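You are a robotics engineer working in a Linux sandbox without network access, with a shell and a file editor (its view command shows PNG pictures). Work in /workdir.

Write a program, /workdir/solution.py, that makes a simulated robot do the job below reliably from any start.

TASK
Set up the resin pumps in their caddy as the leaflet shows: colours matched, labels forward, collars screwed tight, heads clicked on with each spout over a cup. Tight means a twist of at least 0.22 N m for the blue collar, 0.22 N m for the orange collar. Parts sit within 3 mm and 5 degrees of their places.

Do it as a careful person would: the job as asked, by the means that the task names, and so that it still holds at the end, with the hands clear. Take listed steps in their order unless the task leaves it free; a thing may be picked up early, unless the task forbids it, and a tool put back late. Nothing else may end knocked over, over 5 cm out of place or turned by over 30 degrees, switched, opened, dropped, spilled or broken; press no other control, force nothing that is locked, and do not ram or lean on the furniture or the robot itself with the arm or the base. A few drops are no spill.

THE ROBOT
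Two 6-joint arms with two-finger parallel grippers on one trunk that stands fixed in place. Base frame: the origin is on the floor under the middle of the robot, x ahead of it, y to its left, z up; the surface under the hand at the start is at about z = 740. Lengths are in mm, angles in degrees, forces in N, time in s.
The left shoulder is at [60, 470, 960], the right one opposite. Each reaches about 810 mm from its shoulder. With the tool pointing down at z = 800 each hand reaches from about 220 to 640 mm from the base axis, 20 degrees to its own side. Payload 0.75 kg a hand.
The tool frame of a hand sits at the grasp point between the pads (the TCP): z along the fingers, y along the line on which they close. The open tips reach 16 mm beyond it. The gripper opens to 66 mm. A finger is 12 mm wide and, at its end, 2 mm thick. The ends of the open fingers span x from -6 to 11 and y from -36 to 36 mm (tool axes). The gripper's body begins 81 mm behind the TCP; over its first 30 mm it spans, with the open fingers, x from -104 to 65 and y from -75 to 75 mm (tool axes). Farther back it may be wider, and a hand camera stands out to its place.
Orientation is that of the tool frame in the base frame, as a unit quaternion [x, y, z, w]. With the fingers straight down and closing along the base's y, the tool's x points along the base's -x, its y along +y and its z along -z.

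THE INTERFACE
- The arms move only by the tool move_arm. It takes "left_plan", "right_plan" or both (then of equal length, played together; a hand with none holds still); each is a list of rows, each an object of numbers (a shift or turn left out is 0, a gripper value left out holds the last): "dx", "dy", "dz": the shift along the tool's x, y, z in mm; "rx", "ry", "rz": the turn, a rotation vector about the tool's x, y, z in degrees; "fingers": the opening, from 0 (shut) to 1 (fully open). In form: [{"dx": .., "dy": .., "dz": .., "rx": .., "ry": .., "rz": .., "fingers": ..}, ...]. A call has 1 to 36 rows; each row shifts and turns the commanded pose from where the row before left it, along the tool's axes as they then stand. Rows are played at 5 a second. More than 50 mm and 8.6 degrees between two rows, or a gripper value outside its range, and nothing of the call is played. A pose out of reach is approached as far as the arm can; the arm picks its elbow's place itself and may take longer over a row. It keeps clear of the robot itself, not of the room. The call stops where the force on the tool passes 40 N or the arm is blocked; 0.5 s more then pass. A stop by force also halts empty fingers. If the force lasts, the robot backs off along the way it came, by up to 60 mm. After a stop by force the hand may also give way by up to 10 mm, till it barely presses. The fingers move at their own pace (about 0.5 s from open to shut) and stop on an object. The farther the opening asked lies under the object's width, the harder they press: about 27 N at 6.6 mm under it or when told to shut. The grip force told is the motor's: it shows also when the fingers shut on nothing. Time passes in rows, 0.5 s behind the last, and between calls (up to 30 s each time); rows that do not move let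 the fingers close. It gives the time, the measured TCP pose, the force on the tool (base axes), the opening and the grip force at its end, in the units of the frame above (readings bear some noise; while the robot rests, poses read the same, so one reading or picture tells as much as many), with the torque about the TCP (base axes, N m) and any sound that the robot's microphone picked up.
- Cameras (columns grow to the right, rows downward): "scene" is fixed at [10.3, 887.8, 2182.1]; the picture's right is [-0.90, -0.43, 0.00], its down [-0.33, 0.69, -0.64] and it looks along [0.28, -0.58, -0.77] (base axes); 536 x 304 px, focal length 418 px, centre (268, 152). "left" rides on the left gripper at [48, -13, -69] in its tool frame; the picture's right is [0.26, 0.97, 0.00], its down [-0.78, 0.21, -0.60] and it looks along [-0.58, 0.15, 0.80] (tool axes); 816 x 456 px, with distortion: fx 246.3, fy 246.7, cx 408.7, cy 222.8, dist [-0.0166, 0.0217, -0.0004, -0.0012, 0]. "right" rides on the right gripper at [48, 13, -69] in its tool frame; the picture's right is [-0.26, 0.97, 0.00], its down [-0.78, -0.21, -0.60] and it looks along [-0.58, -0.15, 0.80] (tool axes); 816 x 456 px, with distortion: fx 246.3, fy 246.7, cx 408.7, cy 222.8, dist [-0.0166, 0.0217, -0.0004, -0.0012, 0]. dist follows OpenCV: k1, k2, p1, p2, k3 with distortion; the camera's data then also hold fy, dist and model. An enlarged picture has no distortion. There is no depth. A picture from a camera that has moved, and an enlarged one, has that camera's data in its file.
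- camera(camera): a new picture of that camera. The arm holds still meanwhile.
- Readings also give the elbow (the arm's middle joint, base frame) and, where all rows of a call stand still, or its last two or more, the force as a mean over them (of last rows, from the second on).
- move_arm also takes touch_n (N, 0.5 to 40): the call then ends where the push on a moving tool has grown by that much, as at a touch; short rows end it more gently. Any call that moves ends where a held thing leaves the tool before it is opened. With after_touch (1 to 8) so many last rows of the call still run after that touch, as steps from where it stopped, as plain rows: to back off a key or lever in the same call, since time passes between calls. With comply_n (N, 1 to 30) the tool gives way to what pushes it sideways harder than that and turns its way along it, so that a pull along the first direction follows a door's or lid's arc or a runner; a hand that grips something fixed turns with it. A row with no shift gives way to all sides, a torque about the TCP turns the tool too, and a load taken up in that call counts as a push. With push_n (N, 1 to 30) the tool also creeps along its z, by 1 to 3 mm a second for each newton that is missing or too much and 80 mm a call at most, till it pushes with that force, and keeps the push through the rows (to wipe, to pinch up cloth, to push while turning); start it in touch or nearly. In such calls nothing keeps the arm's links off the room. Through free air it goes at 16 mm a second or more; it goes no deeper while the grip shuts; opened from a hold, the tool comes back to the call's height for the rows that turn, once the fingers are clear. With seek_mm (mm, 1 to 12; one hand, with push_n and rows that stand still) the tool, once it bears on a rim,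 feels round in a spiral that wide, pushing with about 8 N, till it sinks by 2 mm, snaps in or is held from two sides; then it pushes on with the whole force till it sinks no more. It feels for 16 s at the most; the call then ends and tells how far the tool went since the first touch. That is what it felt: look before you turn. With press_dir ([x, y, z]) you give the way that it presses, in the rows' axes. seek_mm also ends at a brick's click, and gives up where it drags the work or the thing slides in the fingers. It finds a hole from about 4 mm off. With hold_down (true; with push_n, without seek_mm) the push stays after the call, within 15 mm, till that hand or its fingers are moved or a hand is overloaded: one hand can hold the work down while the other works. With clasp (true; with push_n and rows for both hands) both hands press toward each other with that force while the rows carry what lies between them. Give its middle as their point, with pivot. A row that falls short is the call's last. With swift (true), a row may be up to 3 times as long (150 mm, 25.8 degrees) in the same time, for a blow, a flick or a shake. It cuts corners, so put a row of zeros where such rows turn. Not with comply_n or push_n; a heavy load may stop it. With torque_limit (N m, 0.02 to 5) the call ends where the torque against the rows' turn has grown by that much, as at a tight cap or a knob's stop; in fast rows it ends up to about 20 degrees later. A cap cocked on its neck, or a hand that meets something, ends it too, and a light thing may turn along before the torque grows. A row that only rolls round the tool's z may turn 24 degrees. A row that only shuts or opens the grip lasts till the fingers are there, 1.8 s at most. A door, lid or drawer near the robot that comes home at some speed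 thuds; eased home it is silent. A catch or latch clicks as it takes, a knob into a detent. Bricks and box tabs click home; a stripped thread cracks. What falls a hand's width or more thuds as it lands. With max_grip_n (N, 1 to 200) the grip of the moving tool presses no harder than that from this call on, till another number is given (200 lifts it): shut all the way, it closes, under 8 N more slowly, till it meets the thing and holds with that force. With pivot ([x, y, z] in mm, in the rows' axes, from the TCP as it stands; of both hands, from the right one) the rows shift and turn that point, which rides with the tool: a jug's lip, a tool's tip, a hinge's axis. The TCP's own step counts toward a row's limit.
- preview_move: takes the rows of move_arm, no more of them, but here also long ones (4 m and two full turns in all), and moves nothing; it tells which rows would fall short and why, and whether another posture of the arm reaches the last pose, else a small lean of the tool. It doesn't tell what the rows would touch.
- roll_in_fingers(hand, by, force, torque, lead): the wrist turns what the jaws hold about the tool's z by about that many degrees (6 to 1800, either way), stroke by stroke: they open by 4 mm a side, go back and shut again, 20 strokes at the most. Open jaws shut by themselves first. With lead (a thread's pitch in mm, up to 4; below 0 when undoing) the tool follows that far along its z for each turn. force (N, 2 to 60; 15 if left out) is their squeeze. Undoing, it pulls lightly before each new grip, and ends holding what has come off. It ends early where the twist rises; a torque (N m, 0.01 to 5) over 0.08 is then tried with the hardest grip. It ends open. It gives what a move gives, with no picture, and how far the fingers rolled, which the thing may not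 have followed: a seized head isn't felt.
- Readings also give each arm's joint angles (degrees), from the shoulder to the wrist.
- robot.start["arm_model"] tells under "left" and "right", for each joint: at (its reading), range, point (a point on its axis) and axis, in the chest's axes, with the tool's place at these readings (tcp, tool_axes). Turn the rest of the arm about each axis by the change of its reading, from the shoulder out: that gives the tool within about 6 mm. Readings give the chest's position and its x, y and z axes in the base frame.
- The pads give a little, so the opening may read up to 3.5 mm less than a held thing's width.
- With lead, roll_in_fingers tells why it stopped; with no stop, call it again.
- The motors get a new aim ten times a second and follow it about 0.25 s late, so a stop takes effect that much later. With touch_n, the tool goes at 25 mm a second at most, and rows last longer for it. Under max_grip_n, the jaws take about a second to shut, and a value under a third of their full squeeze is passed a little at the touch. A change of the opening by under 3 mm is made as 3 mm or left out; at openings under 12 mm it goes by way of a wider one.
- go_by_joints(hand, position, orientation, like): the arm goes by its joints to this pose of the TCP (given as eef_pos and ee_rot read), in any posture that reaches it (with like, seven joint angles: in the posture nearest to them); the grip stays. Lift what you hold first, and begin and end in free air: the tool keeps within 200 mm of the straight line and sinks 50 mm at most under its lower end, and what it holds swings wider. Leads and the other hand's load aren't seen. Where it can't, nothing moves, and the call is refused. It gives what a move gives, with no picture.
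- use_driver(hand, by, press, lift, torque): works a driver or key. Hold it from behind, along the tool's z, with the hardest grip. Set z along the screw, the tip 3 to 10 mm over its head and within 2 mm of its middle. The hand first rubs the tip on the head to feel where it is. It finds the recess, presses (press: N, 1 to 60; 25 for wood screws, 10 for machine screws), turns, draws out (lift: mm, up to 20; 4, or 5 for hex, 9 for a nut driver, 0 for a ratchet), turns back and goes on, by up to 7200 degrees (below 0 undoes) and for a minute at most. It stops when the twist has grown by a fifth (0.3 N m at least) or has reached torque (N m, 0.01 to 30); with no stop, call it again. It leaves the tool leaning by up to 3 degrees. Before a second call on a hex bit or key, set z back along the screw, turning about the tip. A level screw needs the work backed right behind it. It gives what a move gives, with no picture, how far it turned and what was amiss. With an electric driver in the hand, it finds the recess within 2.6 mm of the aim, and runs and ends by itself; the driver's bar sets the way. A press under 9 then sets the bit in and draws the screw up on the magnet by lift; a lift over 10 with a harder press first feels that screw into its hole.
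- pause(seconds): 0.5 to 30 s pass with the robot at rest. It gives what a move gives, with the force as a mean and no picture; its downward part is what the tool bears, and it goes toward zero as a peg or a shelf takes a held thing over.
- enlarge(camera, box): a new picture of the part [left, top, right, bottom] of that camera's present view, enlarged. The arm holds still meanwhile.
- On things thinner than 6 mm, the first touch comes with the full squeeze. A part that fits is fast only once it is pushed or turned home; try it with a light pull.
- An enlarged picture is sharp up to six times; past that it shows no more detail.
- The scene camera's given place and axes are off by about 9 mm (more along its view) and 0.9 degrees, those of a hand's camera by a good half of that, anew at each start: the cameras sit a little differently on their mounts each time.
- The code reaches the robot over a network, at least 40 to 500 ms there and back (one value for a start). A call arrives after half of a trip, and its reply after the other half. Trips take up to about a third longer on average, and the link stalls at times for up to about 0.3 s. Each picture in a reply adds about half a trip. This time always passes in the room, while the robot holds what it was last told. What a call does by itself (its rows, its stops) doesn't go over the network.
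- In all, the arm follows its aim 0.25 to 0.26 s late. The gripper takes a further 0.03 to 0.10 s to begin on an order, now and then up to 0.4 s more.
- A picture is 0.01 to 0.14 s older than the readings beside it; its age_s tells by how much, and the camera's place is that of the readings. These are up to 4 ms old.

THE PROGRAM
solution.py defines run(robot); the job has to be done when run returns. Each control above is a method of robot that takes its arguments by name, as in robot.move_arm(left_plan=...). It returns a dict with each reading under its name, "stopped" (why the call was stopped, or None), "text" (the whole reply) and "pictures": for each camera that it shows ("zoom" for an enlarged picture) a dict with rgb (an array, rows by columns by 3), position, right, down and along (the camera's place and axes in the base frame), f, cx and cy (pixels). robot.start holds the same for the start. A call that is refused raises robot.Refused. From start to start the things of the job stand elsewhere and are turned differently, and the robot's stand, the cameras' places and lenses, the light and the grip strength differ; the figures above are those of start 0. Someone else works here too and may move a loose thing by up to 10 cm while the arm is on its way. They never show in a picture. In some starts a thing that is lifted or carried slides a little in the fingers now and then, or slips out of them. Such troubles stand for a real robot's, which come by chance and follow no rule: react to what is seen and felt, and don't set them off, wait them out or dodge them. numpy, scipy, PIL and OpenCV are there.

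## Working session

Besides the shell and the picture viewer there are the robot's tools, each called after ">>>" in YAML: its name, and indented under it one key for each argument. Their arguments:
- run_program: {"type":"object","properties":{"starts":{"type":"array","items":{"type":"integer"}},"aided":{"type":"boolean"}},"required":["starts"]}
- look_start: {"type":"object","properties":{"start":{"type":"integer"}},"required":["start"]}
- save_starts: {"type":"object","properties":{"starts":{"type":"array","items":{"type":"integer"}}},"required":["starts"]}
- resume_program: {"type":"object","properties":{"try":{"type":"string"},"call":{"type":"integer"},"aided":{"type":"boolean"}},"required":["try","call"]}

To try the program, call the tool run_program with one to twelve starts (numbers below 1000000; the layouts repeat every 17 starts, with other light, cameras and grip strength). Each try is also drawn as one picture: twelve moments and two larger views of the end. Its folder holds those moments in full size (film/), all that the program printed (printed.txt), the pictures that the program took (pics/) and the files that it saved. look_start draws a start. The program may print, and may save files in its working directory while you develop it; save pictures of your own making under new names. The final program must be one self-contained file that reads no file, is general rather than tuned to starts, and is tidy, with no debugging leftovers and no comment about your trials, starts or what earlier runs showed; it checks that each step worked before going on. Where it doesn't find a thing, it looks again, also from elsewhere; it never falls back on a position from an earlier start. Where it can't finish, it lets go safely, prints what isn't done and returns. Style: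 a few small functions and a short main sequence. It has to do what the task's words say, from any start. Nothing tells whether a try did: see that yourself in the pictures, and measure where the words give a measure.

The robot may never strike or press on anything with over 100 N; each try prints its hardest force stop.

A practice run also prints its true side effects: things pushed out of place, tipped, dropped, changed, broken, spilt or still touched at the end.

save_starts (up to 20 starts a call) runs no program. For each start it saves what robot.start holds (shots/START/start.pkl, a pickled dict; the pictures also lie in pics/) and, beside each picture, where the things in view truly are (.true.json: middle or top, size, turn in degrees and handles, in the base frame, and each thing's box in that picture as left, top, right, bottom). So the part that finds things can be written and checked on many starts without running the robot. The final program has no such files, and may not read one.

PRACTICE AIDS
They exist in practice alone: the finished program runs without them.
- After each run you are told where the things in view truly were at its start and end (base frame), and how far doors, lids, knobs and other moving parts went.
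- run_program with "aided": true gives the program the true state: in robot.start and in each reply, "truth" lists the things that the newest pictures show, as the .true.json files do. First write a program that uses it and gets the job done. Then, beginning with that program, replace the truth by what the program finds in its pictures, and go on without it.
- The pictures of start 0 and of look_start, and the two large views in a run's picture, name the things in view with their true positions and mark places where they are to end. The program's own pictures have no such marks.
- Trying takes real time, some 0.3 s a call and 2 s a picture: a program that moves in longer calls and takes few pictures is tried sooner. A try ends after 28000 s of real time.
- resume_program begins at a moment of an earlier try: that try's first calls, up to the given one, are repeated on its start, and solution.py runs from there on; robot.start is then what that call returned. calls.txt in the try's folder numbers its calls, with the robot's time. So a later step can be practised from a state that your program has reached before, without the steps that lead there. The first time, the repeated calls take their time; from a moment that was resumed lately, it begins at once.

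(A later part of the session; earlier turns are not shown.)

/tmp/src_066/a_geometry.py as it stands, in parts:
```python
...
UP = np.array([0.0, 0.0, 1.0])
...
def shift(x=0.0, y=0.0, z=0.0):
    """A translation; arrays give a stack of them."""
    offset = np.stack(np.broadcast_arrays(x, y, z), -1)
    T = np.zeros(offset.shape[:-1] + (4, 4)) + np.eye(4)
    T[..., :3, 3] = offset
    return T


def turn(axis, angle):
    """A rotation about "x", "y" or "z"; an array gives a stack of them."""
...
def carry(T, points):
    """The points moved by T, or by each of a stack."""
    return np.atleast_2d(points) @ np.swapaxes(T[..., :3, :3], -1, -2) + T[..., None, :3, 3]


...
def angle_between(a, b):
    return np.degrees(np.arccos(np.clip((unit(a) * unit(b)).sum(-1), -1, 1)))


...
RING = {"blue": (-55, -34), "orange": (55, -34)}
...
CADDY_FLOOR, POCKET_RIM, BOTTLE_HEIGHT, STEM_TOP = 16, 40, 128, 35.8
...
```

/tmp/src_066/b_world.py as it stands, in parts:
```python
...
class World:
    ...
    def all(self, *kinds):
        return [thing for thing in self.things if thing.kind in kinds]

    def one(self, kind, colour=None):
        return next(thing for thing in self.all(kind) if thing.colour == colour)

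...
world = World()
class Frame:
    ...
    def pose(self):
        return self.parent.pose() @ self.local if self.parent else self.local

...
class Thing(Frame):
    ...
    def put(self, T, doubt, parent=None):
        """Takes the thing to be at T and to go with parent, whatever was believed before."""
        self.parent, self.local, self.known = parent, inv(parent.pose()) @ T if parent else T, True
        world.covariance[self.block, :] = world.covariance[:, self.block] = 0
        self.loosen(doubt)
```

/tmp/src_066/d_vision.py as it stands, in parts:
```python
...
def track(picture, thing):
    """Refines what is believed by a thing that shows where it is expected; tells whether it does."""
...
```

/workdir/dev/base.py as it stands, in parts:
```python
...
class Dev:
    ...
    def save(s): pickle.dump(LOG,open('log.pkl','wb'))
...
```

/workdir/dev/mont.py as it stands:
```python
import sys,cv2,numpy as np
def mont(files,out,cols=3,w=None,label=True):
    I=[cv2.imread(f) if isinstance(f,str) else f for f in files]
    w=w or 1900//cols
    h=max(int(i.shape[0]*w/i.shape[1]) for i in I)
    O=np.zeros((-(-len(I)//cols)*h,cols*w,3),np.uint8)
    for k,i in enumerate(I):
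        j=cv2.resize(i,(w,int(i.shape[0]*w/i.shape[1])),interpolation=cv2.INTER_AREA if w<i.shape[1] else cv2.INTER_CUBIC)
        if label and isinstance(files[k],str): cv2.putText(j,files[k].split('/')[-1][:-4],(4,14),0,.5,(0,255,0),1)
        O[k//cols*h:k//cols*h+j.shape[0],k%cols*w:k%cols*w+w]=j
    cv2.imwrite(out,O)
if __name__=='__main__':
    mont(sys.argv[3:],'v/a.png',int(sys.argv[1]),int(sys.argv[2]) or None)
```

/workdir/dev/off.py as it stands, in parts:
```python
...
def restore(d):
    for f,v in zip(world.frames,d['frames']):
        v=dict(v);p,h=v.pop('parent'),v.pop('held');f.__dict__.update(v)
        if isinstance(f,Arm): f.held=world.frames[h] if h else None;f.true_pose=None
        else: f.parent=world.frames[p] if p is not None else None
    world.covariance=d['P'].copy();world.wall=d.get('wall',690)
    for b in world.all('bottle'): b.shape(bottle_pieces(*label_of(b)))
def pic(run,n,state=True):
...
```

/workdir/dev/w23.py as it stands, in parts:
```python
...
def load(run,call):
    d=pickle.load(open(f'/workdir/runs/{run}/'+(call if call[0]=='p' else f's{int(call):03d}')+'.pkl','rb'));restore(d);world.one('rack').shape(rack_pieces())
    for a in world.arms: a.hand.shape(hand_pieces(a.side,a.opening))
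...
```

>>> run_program:
  starts: [11900,11901,11902,11903,11904,11905,11906,11907,11908,11909,11910,11911]

```text
start 11900: the program ran to its end; ended at 1472 s after 800 calls; force stops 0; side effects: none; picture: runs/068_start11900/film.png
truly, at the start (base frame, mm): pump caddy middle [482.0, -96.0, 760.0], turned -165.0 degrees; square resin bottle middle [627.0, 121.0, 812.0], turned -43.0 degrees; blue pump middle [621.0, -404.0, 830.0], turned -87.0 degrees; dosing cup middle [490.0, 149.0, 769.0], turned -107.0 degrees; square hardener bottle middle [512.0, 238.0, 812.0], turned -83.0 degrees; orange pump middle [616.0, -324.0, 830.0], turned -87.0 degrees; dosing cup middle [399.0, 273.0, 756.0], turned 65.0 degrees; blue collar middle [421.0, -298.0, 754.0], turned 157.0 degrees; blue pump head middle [514.0, -355.0, 771.0], turned 93.0 degrees; orange collar middle [432.0, -445.0, 755.0], turned 174.0 degrees; orange pump head middle [537.0, -470.0, 753.0], turned -111.0 degrees; bottle board middle [531.0, 173.0, 744.0], turned -97.0 degrees; pump board middle [544.0, -368.0, 806.0], turned -87.0 degrees
truly, at the end (base frame, mm): pump caddy middle [335.0, -79.0, 760.0], turned 178.0 degrees; square resin bottle middle [390.0, -108.0, 820.0], turned 178.0 degrees; dosing cup middle [393.0, -47.0, 777.0], turned -172.0 degrees; square hardener bottle middle [280.0, -105.0, 820.0], turned 177.0 degrees; dosing cup middle [282.0, -43.0, 777.0], turned 101.0 degrees; blue collar middle [390.0, -108.0, 880.0], turned -32.0 degrees; blue pump head middle [392.0, -82.0, 921.0], turned 176.0 degrees; orange collar middle [280.0, -105.0, 880.0], turned -70.0 degrees; orange pump head middle [282.0, -80.0, 921.0], turned 176.0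 degrees; pump board middle [543.0, -369.0, 806.0], turned -86.0 degrees
the orange cup cannot be set down as it is held
All done.

start 11901: the program ran to its end; ended at 1819 s after 847 calls; force stops 0; side effects: none; picture: runs/068_start11901/film.png
truly, at the start (base frame, mm): pump caddy middle [535.0, -86.0, 760.0], turned -87.0 degrees; square resin bottle middle [691.0, 128.0, 768.0], turned -94.0 degrees; blue pump middle [540.0, -423.0, 830.0], turned -98.0 degrees; dosing cup middle [372.0, 95.0, 756.0], turned 79.0 degrees; square hardener bottle middle [417.0, 208.0, 812.0], turned 36.0 degrees; orange pump middle [551.0, -344.0, 830.0], turned -98.0 degrees; dosing cup middle [494.0, 193.0, 769.0], turned 168.0 degrees; blue collar middle [495.0, -413.0, 757.0], turned -9.0 degrees; blue pump head middle [327.0, -396.0, 753.0], turned -77.0 degrees; orange collar middle [400.0, -319.0, 757.0], turned 132.0 degrees; orange pump head middle [398.0, -522.0, 752.0], turned -107.0 degrees; pump board middle [471.0, -373.0, 806.0], turned -98.0 degrees; bottle board middle [516.0, 150.0, 744.0], turned -91.0 degrees
truly, at the end (base frame, mm): pump caddy middle [338.0, -72.0, 760.0], turned -179.0 degrees; square resin bottle middle [394.0, -99.0, 820.0], turned -179.0 degrees; dosing cup middle [394.0, -39.0, 777.0], turned 130.0 degrees; square hardener bottle middle [283.0, -101.0, 820.0], turned 180.0 degrees; dosing cup middle [283.0, -41.0, 777.0], turned 134.0 degrees; blue collar middle [394.0, -99.0, 880.0], turned -113.0 degrees; blue pump head middle [394.0, -73.0, 921.0], turned 180.0 degrees; orange collar middle [283.0, -101.0, 880.0], turned 139.0 degrees; orange pump head middle [284.0, -75.0, 921.0], turned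 179.0 degrees; pump board middle [471.0, -373.0, 806.0], turned -98.0 degrees
All done.

start 11902: the program ran to its end; ended at 1770 s after 960 calls; force stops 0; side effects: none; picture: runs/068_start11902/film.png
truly, at the start (base frame, mm): pump caddy middle [625.0, -94.0, 760.0], turned -103.0 degrees; square resin bottle middle [670.0, 126.0, 812.0], turned 176.0 degrees; blue pump middle [642.0, -388.0, 830.0], turned -93.0 degrees; dosing cup middle [456.0, 58.0, 769.0], turned -93.0 degrees; square hardener bottle middle [610.0, 238.0, 812.0], turned -111.0 degrees; orange pump middle [647.0, -308.0, 830.0], turned -93.0 degrees; dosing cup middle [497.0, 142.0, 769.0], turned 81.0 degrees; blue collar middle [634.0, -446.0, 757.0], turned 133.0 degrees; blue pump head middle [501.0, -327.0, 758.0], turned -123.0 degrees; orange collar middle [458.0, -250.0, 754.0], turned -85.0 degrees; orange pump head middle [558.0, -413.0, 758.0], turned 108.0 degrees; pump board middle [570.0, -343.0, 806.0], turned -93.0 degrees
truly, at the end (base frame, mm): pump caddy middle [334.0, -71.0, 760.0], turned -179.0 degrees; square resin bottle middle [390.0, -97.0, 820.0], turned -179.0 degrees; dosing cup middle [389.0, -36.0, 777.0], turned -142.0 degrees; square hardener bottle middle [279.0, -100.0, 820.0], turned -180.0 degrees; dosing cup middle [280.0, -38.0, 777.0], turned 7.0 degrees; blue collar middle [390.0, -97.0, 880.0], turned 151.0 degrees; blue pump head middle [390.0, -71.0, 921.0], turned 179.0 degrees; orange collar middle [279.0, -100.0, 880.0], turned 83.0 degrees; orange pump head middle [279.0, -73.0, 921.0], turned 179.0 degrees; pump board middle [570.0, -344.0, 806.0], turned -93.0 degrees
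the blue pump does not go into its place
All done.

start 11903: the program ran to its end; ended at 1572 s after 836 calls; force stops 0; side effects: none; picture: runs/068_start11903/film.png
truly, at the start (base frame, mm): pump caddy middle [537.0, -101.0, 760.0], turned -89.0 degrees; square resin bottle middle [479.0, 187.0, 812.0], turned 87.0 degrees; blue pump middle [598.0, -381.0, 830.0], turned -86.0 degrees; dosing cup middle [462.0, 64.0, 769.0], turned -40.0 degrees; square hardener bottle middle [619.0, 232.0, 812.0], turned 50.0 degrees; orange pump middle [594.0, -301.0, 830.0], turned -86.0 degrees; dosing cup middle [371.0, 195.0, 756.0], turned 50.0 degrees; blue collar middle [421.0, -449.0, 754.0], turned -71.0 degrees; blue pump head middle [501.0, -381.0, 760.0], turned -71.0 degrees; orange collar middle [514.0, -271.0, 757.0], turned -67.0 degrees; orange pump head middle [496.0, -408.0, 771.0], turned 94.0 degrees; bottle board middle [507.0, 154.0, 744.0], turned -97.0 degrees; pump board middle [521.0, -346.0, 806.0], turned -86.0 degrees
truly, at the end (base frame, mm): pump caddy middle [331.0, -75.0, 760.0], turned -178.0 degrees; square resin bottle middle [386.0, -101.0, 820.0], turned -178.0 degrees; blue pump middle [386.0, -101.0, 842.0], turned -41.0 degrees; dosing cup middle [387.0, -40.0, 777.0], turned -96.0 degrees; square hardener bottle middle [277.0, -104.0, 820.0], turned -179.0 degrees; orange pump middle [277.0, -104.0, 842.0], turned -66.0 degrees; dosing cup middle [276.0, -44.0, 777.0], turned 80.0 degrees; blue collar middle [386.0, -101.0, 880.0], turned 135.0 degrees; blue pump head middle [385.0, -75.0, 921.0], turned -178.0 degrees; orange collar middle [277.0, -104.0, 880.0], turned -122.0 degrees; orange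 pump head middle [277.0, -78.0, 921.0], turned -180.0 degrees; pump board middle [530.0, -345.0, 806.0], turned -85.0 degrees
All done.

start 11904: the program ran to its end; ended at 1357 s after 750 calls; force stops 0; side effects: none; picture: runs/068_start11904/film.png
truly, at the start (base frame, mm): pump caddy middle [536.0, -50.0, 760.0], turned -10.0 degrees; square resin bottle middle [586.0, 122.0, 812.0], turned 122.0 degrees; blue pump middle [621.0, -330.0, 830.0], turned -85.0 degrees; dosing cup middle [423.0, 140.0, 769.0], turned 19.0 degrees; square hardener bottle middle [529.0, 219.0, 812.0], turned -13.0 degrees; orange pump middle [614.0, -250.0, 830.0], turned -85.0 degrees; dosing cup middle [435.0, 273.0, 769.0], turned -27.0 degrees; blue collar middle [562.0, -188.0, 755.0], turned -146.0 degrees; blue pump head middle [491.0, -297.0, 758.0], turned 94.0 degrees; orange collar middle [420.0, -234.0, 755.0], turned -176.0 degrees; orange pump head middle [519.0, -359.0, 771.0], turned 95.0 degrees; bottle board middle [512.0, 212.0, 744.0], turned -102.0 degrees; pump board middle [542.0, -296.0, 806.0], turned -85.0 degrees
truly, at the end (base frame, mm): pump caddy middle [330.0, -70.0, 760.0], turned -179.0 degrees; square resin bottle middle [385.0, -98.0, 820.0], turned -180.0 degrees; dosing cup middle [386.0, -34.0, 777.0], turned -35.0 degrees; square hardener bottle middle [276.0, -99.0, 820.0], turned -180.0 degrees; dosing cup middle [275.0, -37.0, 777.0], turned -113.0 degrees; blue collar middle [385.0, -98.0, 880.0], turned -158.0 degrees; blue pump head middle [385.0, -72.0, 921.0], turned -180.0 degrees; orange collar middle [276.0, -99.0, 880.0], turned 82.0 degrees; orange pump head middle [275.0, -73.0, 921.0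], turned -178.0 degrees; pump board middle [541.0, -297.0, 806.0], turned -85.0 degrees; bottle board middle [512.0, 212.0, 744.0], turned -102.0 degrees
All done.

start 11905: the program ran to its end; ended at 1642 s after 795 calls; force stops 0; side effects: none; picture: runs/068_start11905/film.png
truly, at the start (base frame, mm): pump caddy middle [518.0, -95.0, 760.0], turned -90.0 degrees; square resin bottle middle [664.0, 181.0, 768.0], turned -8.0 degrees; blue pump middle [570.0, -397.0, 830.0], turned -88.0 degrees; dosing cup middle [460.0, 141.0, 769.0], turned 104.0 degrees; square hardener bottle middle [470.0, 251.0, 812.0], turned -117.0 degrees; orange pump middle [568.0, -317.0, 830.0], turned -88.0 degrees; dosing cup middle [563.0, 91.0, 769.0], turned 45.0 degrees; blue collar middle [520.0, -268.0, 757.0], turned -35.0 degrees; blue pump head middle [378.0, -377.0, 752.0], turned 174.0 degrees; orange pump head middle [441.0, -513.0, 752.0], turned -67.0 degrees; bottle board middle [467.0, 161.0, 744.0], turned -71.0 degrees; pump board middle [494.0, -359.0, 806.0], turned -88.0 degrees
truly, at the end (base frame, mm): pump caddy middle [336.0, -75.0, 760.0], turned 179.0 degrees; square resin bottle middle [390.0, -104.0, 820.0], turned 178.0 degrees; blue pump middle [391.0, -104.0, 842.0], turned -65.0 degrees; dosing cup middle [394.0, -41.0, 777.0], turned 27.0 degrees; square hardener bottle middle [280.0, -102.0, 820.0], turned -180.0 degrees; dosing cup middle [280.0, -39.0, 777.0], turned 24.0 degrees; blue collar middle [390.0, -104.0, 880.0], turned 143.0 degrees; blue pump head middle [392.0, -77.0, 921.0], turned 177.0 degrees; orange collar middle [280.0, -102.0, 880.0], turned 84.0 degrees; orange pump head middle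 [281.0, -76.0, 921.0], turned 178.0 degrees; pump board middle [494.0, -359.0, 806.0], turned -88.0 degrees
All done.

start 11906: the program ran to its end; ended at 1483 s after 797 calls; force stops 0; side effects: none; picture: runs/068_start11906/film.png
truly, at the start (base frame, mm): pump caddy middle [576.0, -97.0, 760.0], turned 84.0 degrees; square resin bottle middle [550.0, 118.0, 812.0], turned -60.0 degrees; blue pump middle [595.0, -390.0, 830.0], turned -93.0 degrees; dosing cup middle [451.0, 126.0, 769.0], turned 10.0 degrees; square hardener bottle middle [617.0, 224.0, 812.0], turned -111.0 degrees; orange pump middle [599.0, -311.0, 830.0], turned -93.0 degrees; dosing cup middle [448.0, 220.0, 769.0], turned -8.0 degrees; blue collar middle [535.0, -282.0, 757.0], turned -93.0 degrees; blue pump head middle [501.0, -366.0, 758.0], turned 99.0 degrees; orange collar middle [400.0, -408.0, 754.0], turned -21.0 degrees; orange pump head middle [506.0, -443.0, 755.0], turned -63.0 degrees; bottle board middle [517.0, 140.0, 744.0], turned -92.0 degrees; pump board middle [522.0, -347.0, 806.0], turned -93.0 degrees
truly, at the end (base frame, mm): pump caddy middle [325.0, -64.0, 760.0], turned 176.0 degrees; square resin bottle middle [378.0, -97.0, 820.0], turned 176.0 degrees; blue pump middle [378.0, -97.0, 842.0], turned -59.0 degrees; dosing cup middle [384.0, -35.0, 777.0], turned -54.0 degrees; square hardener bottle middle [268.0, -88.0, 820.0], turned 175.0 degrees; dosing cup middle [274.0, -28.0, 777.0], turned -87.0 degrees; blue collar middle [378.0, -97.0, 880.0], turned 166.0 degrees; blue pump head middle [380.0, -71.0, 921.0], turned 175.0 degrees; orange collar middle [268.0, -88.0, 880.0], turned 41.0 degrees; orange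 pump head middle [270.0, -63.0, 921.0], turned 176.0 degrees; pump board middle [525.0, -363.0, 806.0], turned -91.0 degrees
All done.

start 11907: the program ran to its end; ended at 1452 s after 779 calls; force stops 0; side effects: none; picture: runs/068_start11907/film.png
truly, at the start (base frame, mm): pump caddy middle [518.0, -95.0, 760.0], turned -90.0 degrees; square resin bottle middle [618.0, 80.0, 812.0], turned 1.0 degrees; blue pump middle [593.0, -394.0, 830.0], turned -86.0 degrees; dosing cup middle [474.0, 147.0, 769.0], turned -172.0 degrees; square hardener bottle middle [571.0, 215.0, 812.0], turned -114.0 degrees; orange pump middle [588.0, -314.0, 830.0], turned -86.0 degrees; dosing cup middle [457.0, 255.0, 769.0], turned -179.0 degrees; blue collar middle [625.0, -253.0, 753.0], turned -168.0 degrees; blue pump head middle [537.0, -407.0, 758.0], turned 180.0 degrees; orange collar middle [401.0, -379.0, 755.0], turned 128.0 degrees; orange pump head middle [454.0, -493.0, 753.0], turned -16.0 degrees; bottle board middle [538.0, 168.0, 744.0], turned -91.0 degrees; pump board middle [516.0, -359.0, 806.0], turned -86.0 degrees
truly, at the end (base frame, mm): pump caddy middle [338.0, -84.0, 760.0], turned 179.0 degrees; square resin bottle middle [393.0, -113.0, 820.0], turned 179.0 degrees; dosing cup middle [396.0, -53.0, 777.0], turned 120.0 degrees; square hardener bottle middle [283.0, -111.0, 820.0], turned 178.0 degrees; orange pump middle [284.0, -110.0, 842.0], turned -68.0 degrees; dosing cup middle [284.0, -48.0, 777.0], turned 93.0 degrees; blue collar middle [393.0, -113.0, 880.0], turned -139.0 degrees; blue pump head middle [394.0, -87.0, 921.0], turned 178.0 degrees; orange collar middle [283.0, -111.0, 880.0],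 turned -108.0 degrees; orange pump head middle [284.0, -84.0, 921.0], turned 179.0 degrees; pump board middle [515.0, -358.0, 806.0], turned -87.0 degrees
the caddy is not where it was
All done.

start 11908: the program ran to its end; ended at 1696 s after 959 calls; force stops 0; side effects: none; picture: runs/068_start11908/film.png
truly, at the start (base frame, mm): pump caddy middle [518.0, -95.0, 760.0], turned -90.0 degrees; square resin bottle middle [599.0, 62.0, 812.0], turned 75.0 degrees; blue pump middle [587.0, -401.0, 830.0], turned -91.0 degrees; dosing cup middle [472.0, 66.0, 769.0], turned -104.0 degrees; square hardener bottle middle [531.0, 345.0, 768.0], turned -89.0 degrees; orange pump middle [589.0, -321.0, 830.0], turned -91.0 degrees; dosing cup middle [371.0, 257.0, 756.0], turned -96.0 degrees; blue collar middle [406.0, -361.0, 757.0], turned -135.0 degrees; blue pump head middle [514.0, -355.0, 768.0], turned -118.0 degrees; orange collar middle [465.0, -261.0, 757.0], turned 126.0 degrees; orange pump head middle [427.0, -524.0, 752.0], turned 102.0 degrees; pump board middle [513.0, -360.0, 806.0], turned -91.0 degrees; bottle board middle [518.0, 150.0, 744.0], turned -90.0 degrees
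truly, at the end (base frame, mm): pump caddy middle [327.0, -73.0, 760.0], turned -174.0 degrees; square resin bottle middle [384.0, -96.0, 820.0], turned -174.0 degrees; dosing cup middle [378.0, -35.0, 777.0], turned -155.0 degrees; square hardener bottle middle [275.0, -106.0, 820.0], turned -175.0 degrees; dosing cup middle [269.0, -46.0, 777.0], turned 45.0 degrees; blue collar middle [384.0, -96.0, 880.0], turned -34.0 degrees; blue pump head middle [382.0, -70.0, 921.0], turned -175.0 degrees; orange collar middle [275.0, -106.0, 880.0], turned 125.0 degrees; orange pump head middle [272.0, -80.0, 921.0], turned -174.0 degrees; pump board middle [513.0, -359.0, 806.0], turned -91.0 degrees
All done.

start 11909: the program ran to its end; ended at 1508 s after 793 calls; force stops 0; side effects: none; picture: runs/068_start11909/film.png
truly, at the start (base frame, mm): pump caddy middle [584.0, -39.0, 760.0], turned 20.0 degrees; square resin bottle middle [550.0, 172.0, 812.0], turned 172.0 degrees; blue pump middle [632.0, -344.0, 830.0], turned -97.0 degrees; dosing cup middle [442.0, 242.0, 756.0], turned 117.0 degrees; square hardener bottle middle [651.0, 312.0, 809.0], turned -133.0 degrees; orange pump middle [641.0, -265.0, 830.0], turned -97.0 degrees; dosing cup middle [523.0, 307.0, 769.0], turned -54.0 degrees; blue collar middle [466.0, -394.0, 754.0], turned -111.0 degrees; blue pump head middle [535.0, -278.0, 771.0], turned 83.0 degrees; orange collar middle [462.0, -236.0, 757.0], turned 99.0 degrees; orange pump head middle [500.0, -330.0, 758.0], turned -127.0 degrees; bottle board middle [584.0, 201.0, 744.0], turned -100.0 degrees; pump board middle [562.0, -296.0, 806.0], turned -97.0 degrees
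truly, at the end (base frame, mm): pump caddy middle [337.0, -71.0, 760.0], turned -179.0 degrees; square resin bottle middle [393.0, -98.0, 820.0], turned -179.0 degrees; dosing cup middle [393.0, -36.0, 777.0], turned -119.0 degrees; square hardener bottle middle [283.0, -100.0, 820.0], turned 180.0 degrees; dosing cup middle [283.0, -37.0, 777.0], turned -110.0 degrees; blue collar middle [393.0, -98.0, 880.0], turned 61.0 degrees; blue pump head middle [393.0, -72.0, 921.0], turned 179.0 degrees; orange collar middle [283.0, -100.0, 880.0], turned -70.0 degrees; orange pump head middle [282.0, -73.0, 921.0], turned -179.0 degrees; pump board middle [562.0, -309.0, 806.0], turned -92.0 degrees
All done.

start 11910: the program ran to its end; ended at 1706 s after 878 calls; force stops 0; side effects: none; picture: runs/068_start11910/film.png
truly, at the start (base frame, mm): pump caddy middle [547.0, -99.0, 760.0], turned -93.0 degrees; square resin bottle middle [470.0, 165.0, 812.0], turned -145.0 degrees; blue pump middle [589.0, -403.0, 830.0], turned -86.0 degrees; dosing cup middle [405.0, 74.0, 769.0], turned 103.0 degrees; square hardener bottle middle [552.0, 252.0, 812.0], turned 139.0 degrees; orange pump middle [584.0, -323.0, 830.0], turned -86.0 degrees; dosing cup middle [438.0, 281.0, 756.0], turned -168.0 degrees; blue collar middle [619.0, -269.0, 754.0], turned -168.0 degrees; blue pump head middle [412.0, -385.0, 758.0], turned 19.0 degrees; orange collar middle [399.0, -290.0, 757.0], turned 70.0 degrees; orange pump head middle [558.0, -497.0, 753.0], turned 20.0 degrees; pump board middle [512.0, -368.0, 806.0], turned -86.0 degrees; bottle board middle [501.0, 157.0, 744.0], turned -80.0 degrees
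truly, at the end (base frame, mm): pump caddy middle [329.0, -85.0, 760.0], turned 175.0 degrees; square resin bottle middle [382.0, -117.0, 820.0], turned 175.0 degrees; blue pump middle [382.0, -117.0, 842.0], turned -48.0 degrees; dosing cup middle [388.0, -56.0, 777.0], turned 75.0 degrees; square hardener bottle middle [272.0, -108.0, 820.0], turned 174.0 degrees; orange pump middle [272.0, -107.0, 842.0], turned -57.0 degrees; dosing cup middle [279.0, -47.0, 777.0], turned 13.0 degrees; blue collar middle [382.0, -117.0, 880.0], turned -153.0 degrees; blue pump head middle [384.0, -91.0, 921.0], turned 175.0 degrees; orange collar middle [272.0, -108.0, 880.0], turned 98.0 degrees; orange pump head middle [275.0, -81.0, 921.0], turned 173.0 degrees; pump board middle [510.0, -369.0, 806.0], turned -86.0 degrees
the caddy is not where it was
the right hand ran into something
All done.

start 11911: the program ran to its end; ended at 1713 s after 800 calls; force stops 0; side effects: none; picture: runs/068_start11911/film.png
truly, at the start (base frame, mm): pump caddy middle [570.0, -106.0, 760.0], turned -90.0 degrees; square resin bottle middle [579.0, 102.0, 812.0], turned -85.0 degrees; blue pump middle [595.0, -378.0, 830.0], turned -85.0 degrees; dosing cup middle [474.0, 111.0, 769.0], turned -56.0 degrees; square hardener bottle middle [495.0, 236.0, 812.0], turned 156.0 degrees; orange pump middle [588.0, -298.0, 830.0], turned -85.0 degrees; dosing cup middle [415.0, 212.0, 769.0], turned -12.0 degrees; blue collar middle [402.0, -257.0, 754.0], turned -13.0 degrees; blue pump head middle [369.0, -458.0, 752.0], turned -138.0 degrees; orange collar middle [602.0, -443.0, 755.0], turned 12.0 degrees; orange pump head middle [515.0, -400.0, 769.0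], turned -64.0 degrees; bottle board middle [507.0, 137.0, 744.0], turned -94.0 degrees; pump board middle [517.0, -344.0, 806.0], turned -85.0 degrees
truly, at the end (base frame, mm): pump caddy middle [347.0, -86.0, 760.0], turned 178.0 degrees; square resin bottle middle [401.0, -117.0, 820.0], turned 178.0 degrees; dosing cup middle [404.0, -57.0, 777.0], turned -133.0 degrees; square hardener bottle middle [291.0, -112.0, 820.0], turned 176.0 degrees; dosing cup middle [296.0, -51.0, 777.0], turned -44.0 degrees; blue collar middle [401.0, -117.0, 880.0], turned -100.0 degrees; blue pump head middle [402.0, -91.0, 921.0], turned 178.0 degrees; orange collar middle [291.0, -112.0, 880.0], turned 135.0 degrees; orange pump head middle [292.0, -87.0, 921.0], turned 177.0 degrees; pump board middle [515.0, -344.0, 806.0], turned -85.0 degrees
All done.
```

```bash
cd /workdir; ls runs/068_start11910 runs/068_start11910/film | head -40; head -c 600 runs/068_start11910/calls.txt; grep -c . runs/068_start11910/calls.txt; cmp solution.py /tmp/solution_067.py && echo same
```

```text
runs/068_start11910:
calls.txt
film
film.png
pics
printed.txt
solution.py

runs/068_start11910/film:
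00_0s.png
01_55s.png
02_104s.png
03_156s.png
04_255s.png
05_399s.png
06_613s.png
07_801s.png
08_988s.png
09_1156s.png
10_1421s.png
11_1706s.png
1 4.3 s move_arm
2 4.5 s enlarge
3 8.1 s move_arm
4 8.3 s enlarge
5 13.0 s move_arm
6 13.2 s enlarge
7 15.5 s move_arm
8 15.7 s enlarge
9 18.7 s move_arm
10 19.0 s enlarge
11 23.6 s move_arm
12 23.9 s enlarge
13 27.4 s move_arm
14 27.6 s enlarge
15 32.0 s move_arm
16 36.2 s move_arm
17 36.5 s enlarge
18 40.9 s move_arm
19 41.2 s enlarge
20 46.6 s move_arm
21 46.9 s enlarge
22 50.3 s move_arm
23 50.5 s enlarge
24 55.4 s move_arm
25 58.8 s move_arm
26 59.0 s enlarge
27 61.7 s move_arm
28 62.0 s enlarge
29 64.8 s move_arm
30 65.0 s enlarge
31 67.4 s move_arm
32 67.7 s enlarge
33 71.5 s move_arm
3878
same
```

View /workdir/runs/068_start11910/film.png

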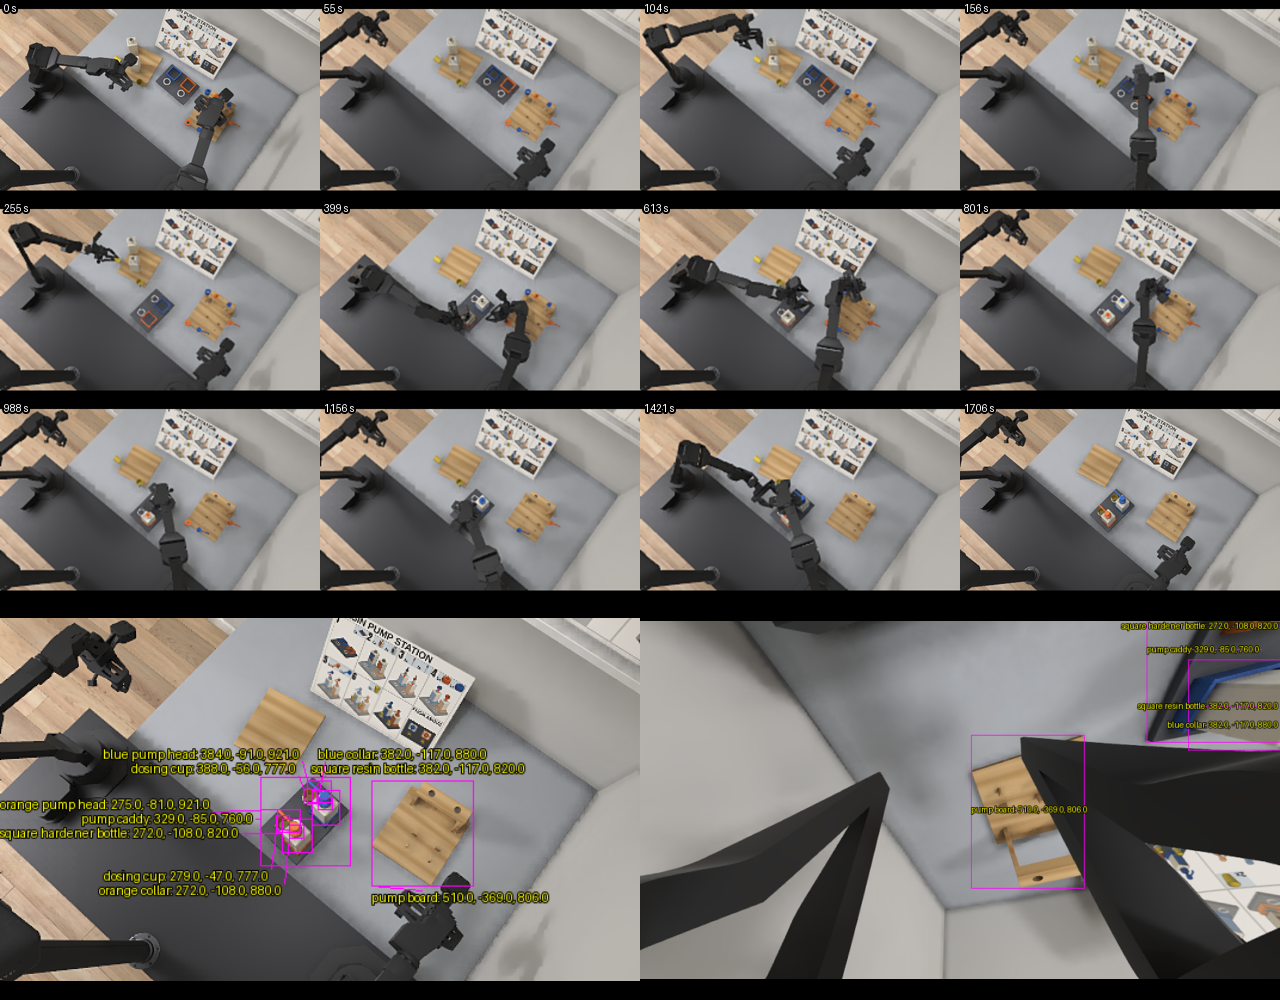

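```bash
cd /workdir; cat > /tmp/chk.py <<'E'
import numpy as np
# caddy x y yaw | blue bottle x y yaw | orange bottle x y yaw | blue cup | orange cup | blue head x y yaw | orange head x y yaw
D={11900:[335,-79,178,390,-108,178,280,-105,177,393,-47,282,-43,392,-82,176,282,-80,176],
11901:[338,-72,-179,394,-99,-179,283,-101,180,394,-39,283,-41,394,-73,180,284,-75,179],
11902:[334,-71,-179,390,-97,-179,279,-100,-180,389,-36,280,-38,390,-71,179,279,-73,179],
11903:[331,-75,-178,386,-101,-178,277,-104,-179,387,-40,276,-44,385,-75,-178,277,-78,-180],
11904:[330,-70,-179,385,-98,-180,276,-99,-180,386,-34,275,-37,385,-72,-180,275,-73,-178],
11905:[336,-75,179,390,-104,178,280,-102,-180,394,-41,280,-39,392,-77,177,281,-76,178],
11906:[325,-64,176,378,-97,176,268,-88,175,384,-35,274,-28,380,-71,175,270,-63,176],
11907:[338,-84,179,393,-113,179,283,-111,178,396,-53,284,-48,394,-87,178,284,-84,179],
11908:[327,-73,-174,384,-96,-174,275,-106,-175,378,-35,269,-46,382,-70,-175,272,-80,-174],
11909:[337,-71,-179,393,-98,-179,283,-100,180,393,-36,283,-37,393,-72,179,282,-73,-179],
11910:[329,-85,175,382,-117,175,272,-108,174,388,-56,279,-47,384,-91,175,275,-81,173],
11911:[347,-86,178,401,-117,178,291,-112,176,404,-57,296,-51,402,-91,178,292,-87,177]}
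w=lambda a:abs((a+180)%360-180)
for s,d in D.items():
    a=np.radians(d[2]);R=np.array([[np.cos(a),np.sin(a)],[-np.sin(a),np.cos(a)]]);L=lambda i:R@(np.array(d[i:i+2])-d[:2])
    e=lambda i,p:np.linalg.norm(L(i)-p)
    print(s,'bottles %.1f %.1f mm, %d %d deg'%(e(3,(-55,28)),e(6,(55,28)),w(d[5]-d[2]),w(d[8]-d[2])),'| cups %.1f %.1f'%(e(9,(-55,-34)),e(11,(55,-34))),'| heads %.1f %.1f mm, %d %d deg'%(e(13,(-55,2)),e(16,(55,2)),w(d[15]-d[2]),w(d[18]-d[2])))
E
python /tmp/chk.py; grep -v "move_arm$\|enlarge$" runs/068_start11910/calls.txt | head; ls runs/068_start11910/pics | tail -4; ls runs/068_start11910/pics | wc -l
```

```text
11900 bottles 1.4 0.9 mm, 0 1 deg | cups 1.8 0.8 | heads 2.3 2.2 mm, 2 2 deg
11901 bottles 0.5 0.5 mm, 0 1 deg | cups 2.5 2.1 | heads 1.0 1.0 mm, 1 2 deg
11902 bottles 1.2 0.5 mm, 0 1 deg | cups 0.6 1.6 | heads 1.4 1.0 mm, 2 2 deg
11903 bottles 0.9 0.9 mm, 0 1 deg | cups 2.4 1.6 | heads 1.0 1.3 mm, 0 2 deg
11904 bottles 1.1 0.5 mm, 1 1 deg | cups 1.9 0.6 | heads 1.0 0.1 mm, 1 1 deg
11905 bottles 0.5 0.5 mm, 1 1 deg | cups 2.6 1.9 | heads 1.4 0.0 mm, 2 1 deg
11906 bottles 1.2 0.2 mm, 0 1 deg | cups 2.1 2.3 | heads 1.2 0.8 mm, 1 0 deg
11907 bottles 0.5 0.5 mm, 0 1 deg | cups 3.2 1.1 | heads 1.0 1.5 mm, 1 0 deg
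11908 bottles 1.1 0.6 mm, 0 1 deg | cups 1.6 1.1 | heads 0.8 0.9 mm, 1 0 deg
11909 bottles 0.5 0.5 mm, 0 1 deg | cups 1.6 1.9 | heads 1.0 1.0 mm, 2 0 deg
11910 bottles 0.9 0.3 mm, 0 1 deg | cups 1.2 1.9 | heads 0.9 1.5 mm, 0 2 deg
11911 bottles 1.1 0.1 mm, 0 2 deg | cups 3.2 2.9 | heads 1.1 0.9 mm, 0 1 deg
338 616.9 s preview_move
802 1547.5 s preview_move
940_zoom.json
940_zoom.png
942_zoom.json
942_zoom.png
592
```

```bash
cd /workdir; cat > dev/w44.py <<'E'
from off import *
rows=[]
for run in sorted(glob.glob('/workdir/runs/06[1257]_*')):
    fs=sorted(glob.glob(run+'/p*.pkl'))
    d=pickle.load(open(fs[-1],'rb')); restore(d)
    if not all(h.fast for h in world.all('head')): continue
    cad=world.one('caddy').pose()
    for c in world.all('cup'):
        T=inv(cad)@c.pose(); off=T[:2,3]-RING[c.colour]
        rows.append((*off,norm(off),T[2,3]-CADDY_FLOOR,angle_between(T[:3,2],UP)))
rows=np.array(rows); np.set_printoptions(precision=2)
print(len(rows),'mean',rows.mean(0),'sd',rows.std(0)); print('aside percentiles',np.percentile(rows[:,2],[10,50,75,90,97,100]))
print(d['truth'])
E
cd dev; python w44.py | cut -c1-1500
```

```text
92 mean [-0.65  0.55  1.52 -0.08  0.58] sd [1.09 0.97 0.76 0.64 0.39]
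aside percentiles [0.58 1.34 2.19 2.53 2.87 3.22]
{'orange pump': [{'name': 'orange pump', 'centre': [273.0, -98.0, 842.0], 'size': [26.0, 26.0, 156.0], 'yaw': -65.0, 'tilt': 0, 'foot_top_z': [764.0, 920.0]}], 'dosing cup': [{'name': 'dosing cup', 'centre': [387.0, -46.0, 777.0], 'size': [38.0, 38.0, 42.0], 'yaw': -60.0, 'tilt': 0, 'foot_top_z': [756.0, 798.0]}, {'name': 'dosing cup', 'centre': [279.0, -38.0, 777.0], 'size': [38.0, 38.0, 42.0], 'yaw': -78.0, 'tilt': 0, 'foot_top_z': [756.0, 798.0]}], 'square resin bottle': [{'name': 'square resin bottle', 'centre': [383.0, -109.0, 820.0], 'size': [56.0, 56.0, 128.0], 'yaw': 174.0, 'tilt': 0, 'foot_top_z': [756.0, 884.0]}], 'orange pump head': [{'name': 'orange pump head', 'centre': [276.0, -72.0, 921.0], 'size': [26.0, 78.0, 25.0], 'yaw': 174.0, 'tilt': 0, 'foot_top_z': [908.0, 933.0]}], 'orange collar': [{'name': 'orange collar', 'centre': [273.0, -98.0, 880.0], 'size': [36.0, 36.0, 18.0], 'yaw': 75.0, 'tilt': 0, 'foot_top_z': [871.0, 888.0]}], 'pump caddy': [{'name': 'pump caddy', 'centre': [331.0, -76.0, 760.0], 'size': [220.0, 150.0, 40.0], 'yaw': 175.0, 'tilt': 0, 'foot_top_z': [740.0, 780.0]}], 'blue pump': [{'name': 'blue pump', 'centre': [383.0, -108.0, 842.0], 'size': [26.0, 26.0, 156.0], 'yaw': -45.0, 'tilt': 0, 'foot_top_z': [764.0, 920.0]}], 'bottle board': [{'name': 'bottle board', 'centre': [517.0, 140.0, 744.0], 'size': [200.0, 220.0, 8.0], 'yaw': -92.0, 'tilt': 0, 'foot_top_z': [740.0, 748.0]}], 'blue pump head': [{'name': 'blue pump head', 'centre': [385.0, 
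```

```bash
cd /workdir; for r in 11907 11911; do ls runs/068_start$r/pics/*.png | sort -V | tail -6; done | xargs python dev/mont.py 3 620
```

```text
(no output)
```

View /workdir/v/a.png

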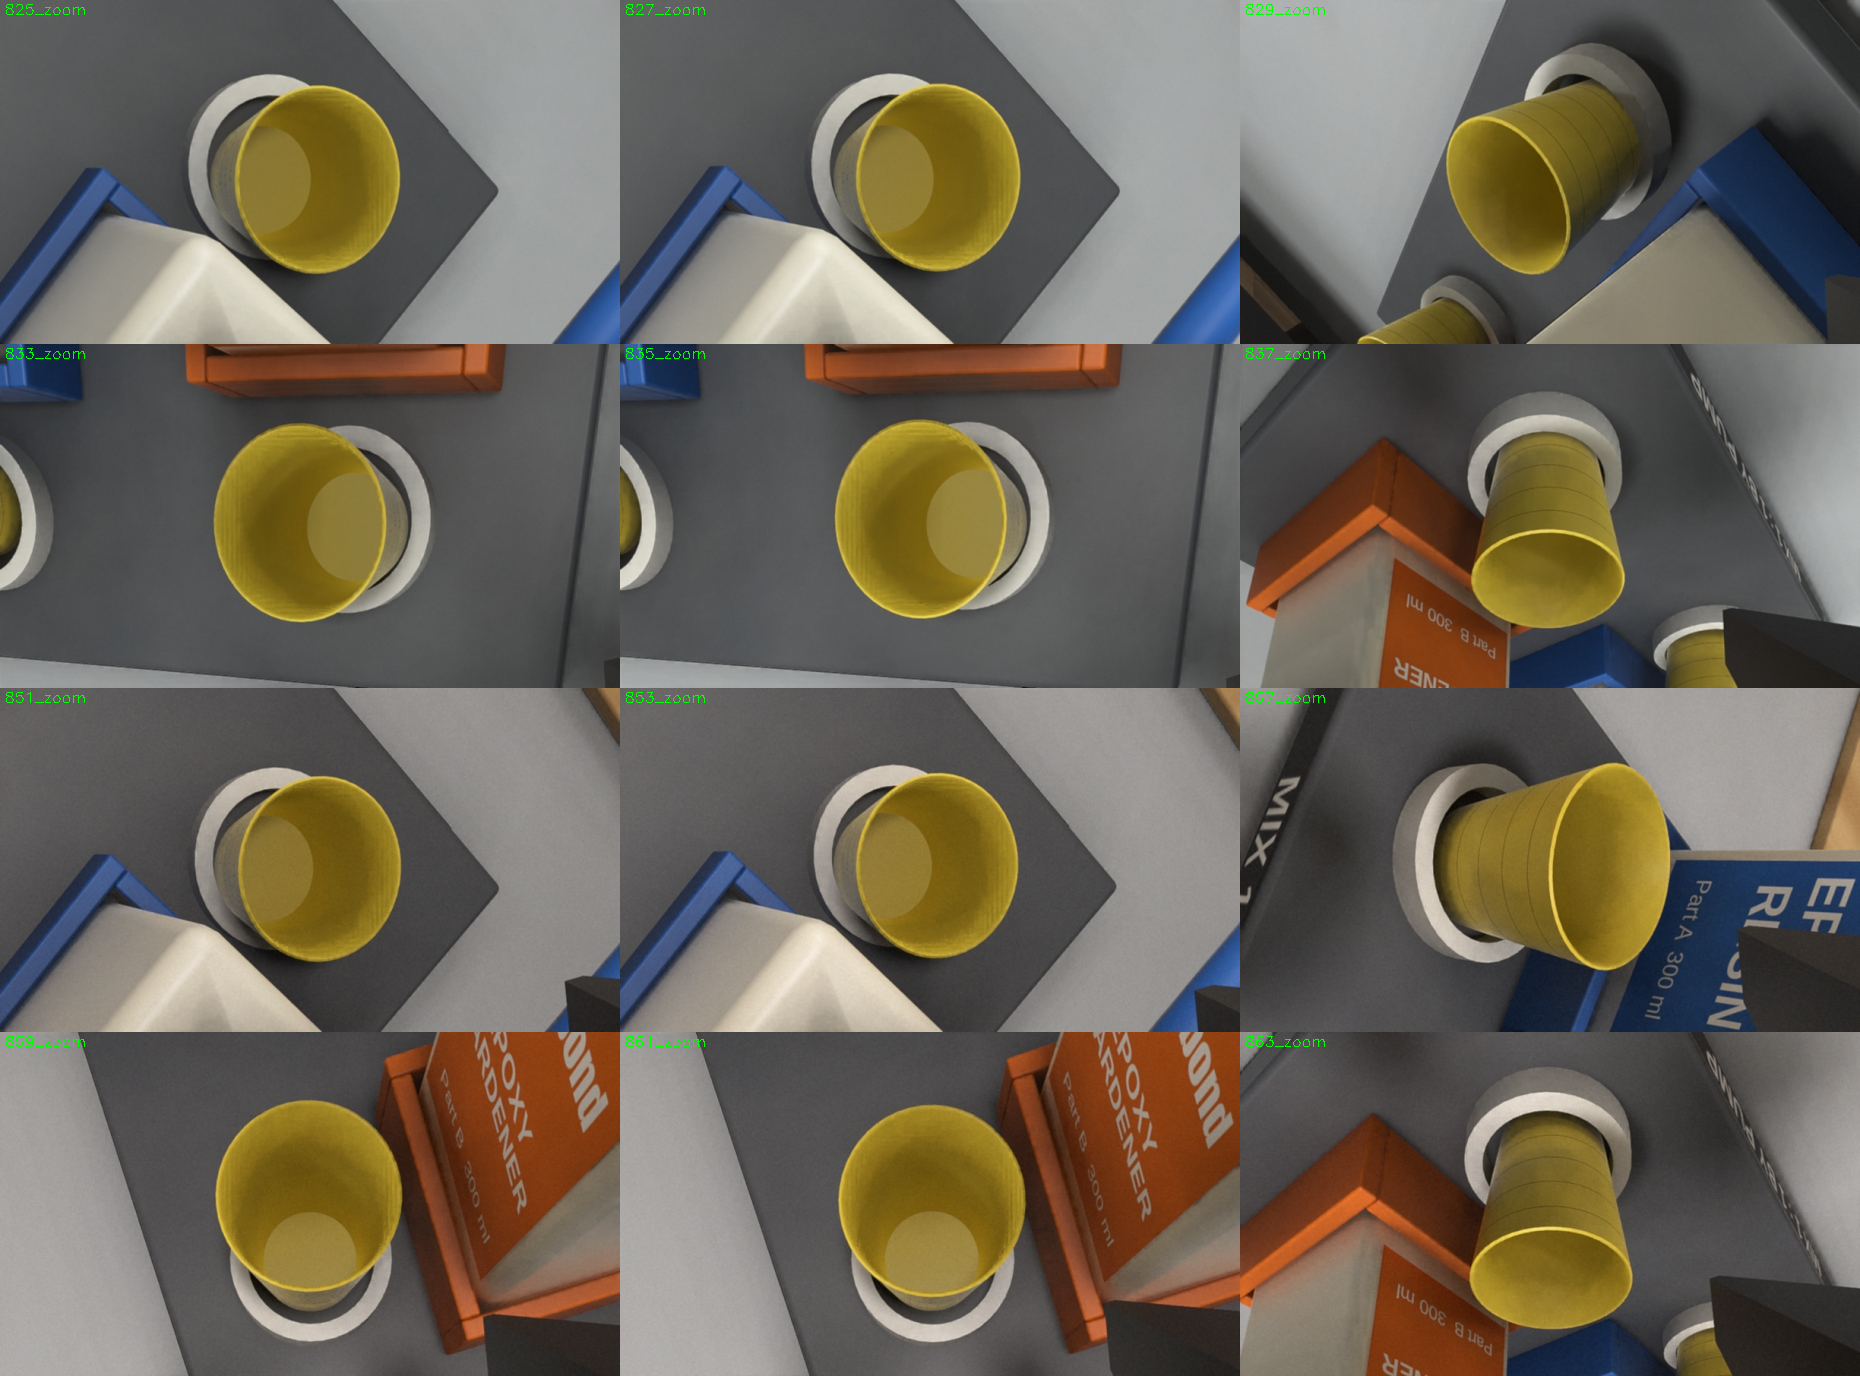

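```bash
cd /workdir; cat > dev/w45.py <<'E'
from off import *
import multiprocessing as mp
def job(run):
    fs=sorted(glob.glob(run+'/p*.pkl')); name=os.path.basename(run)
    d=pickle.load(open(fs[-1],'rb')); restore(d)
    if not all(h.fast for h in world.all('head')): return []
    N=int(fs[-1][-7:-4]); pic(name,N-5)
    cad=world.one('caddy')
    for c in world.all('cup'): c.put(cad.pose()@shift(*(inv(cad.pose())@c.pose())[:2,3],CADDY_FLOOR),(3,3,0.05,0.1,0.1,1),cad)
    for n in range(N-5,N+1):
        p=pic(name,n,False)
        track(p,cad)
        for c in world.all('cup'): track(p,c)
    out=[]
    tc=d['truth'].get('pump caddy'); cups=d['truth'].get('dosing cup',[])
    for c in world.all('cup'):
        off=c.local[:2,3]-RING[c.colour]; t=[np.nan]*2
        if tc:
            T=inv(shift(*tc[0]['centre'][:2])@turn('z',tc[0]['yaw']))
            for k in cups:
                o=carry(T,k['centre'])[0,:2]-RING[c.colour]
                if norm(o)<10: t=o
        out.append((c.colour=='blue',*off,*t))
    return out
with mp.Pool(2) as P: R=np.array(sum(P.map(job,sorted(glob.glob('/workdir/runs/06[1257]_*'))),[]),float)
np.save('/tmp/cups.npy',R); np.set_printoptions(precision=2)
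print(len(R),'fit aside',np.percentile(norm(R[:,1:3],axis=1),[10,50,75,90,97,100]))
print('truth aside',np.nanpercentile(norm(R[:,3:],axis=1),[10,50,75,90,97,100]))
print('fit-truth mean',np.nanmean(R[:,1:3]-R[:,3:],0),'sd',np.nanstd(R[:,1:3]-R[:,3:],0))
im=np.full((500,1000,3),255,np.uint8)
for k in (0,1):
    for r in (1,2,3): cv2.circle(im,(250+500*k,250),60*r,(0,0,0),1)
    for b,*v in R:
        if np.isfinite(v[2*k]): cv2.circle(im,(int(250+500*k+60*v[2*k]),int(250-60*v[2*k+1])),4,(255,0,0) if b else (0,128,255),-1)
cv2.imwrite('/workdir/v/a.png',im)
E
cd dev; OMP_NUM_THREADS=1 python w45.py
```

```text
92 fit aside [0.76 1.67 2.16 2.34 2.55 2.58]
truth aside [0.7  1.73 2.09 2.39 2.69 3.29]
fit-truth mean [-0.08  0.16] sd [0.48 0.5 ]
```

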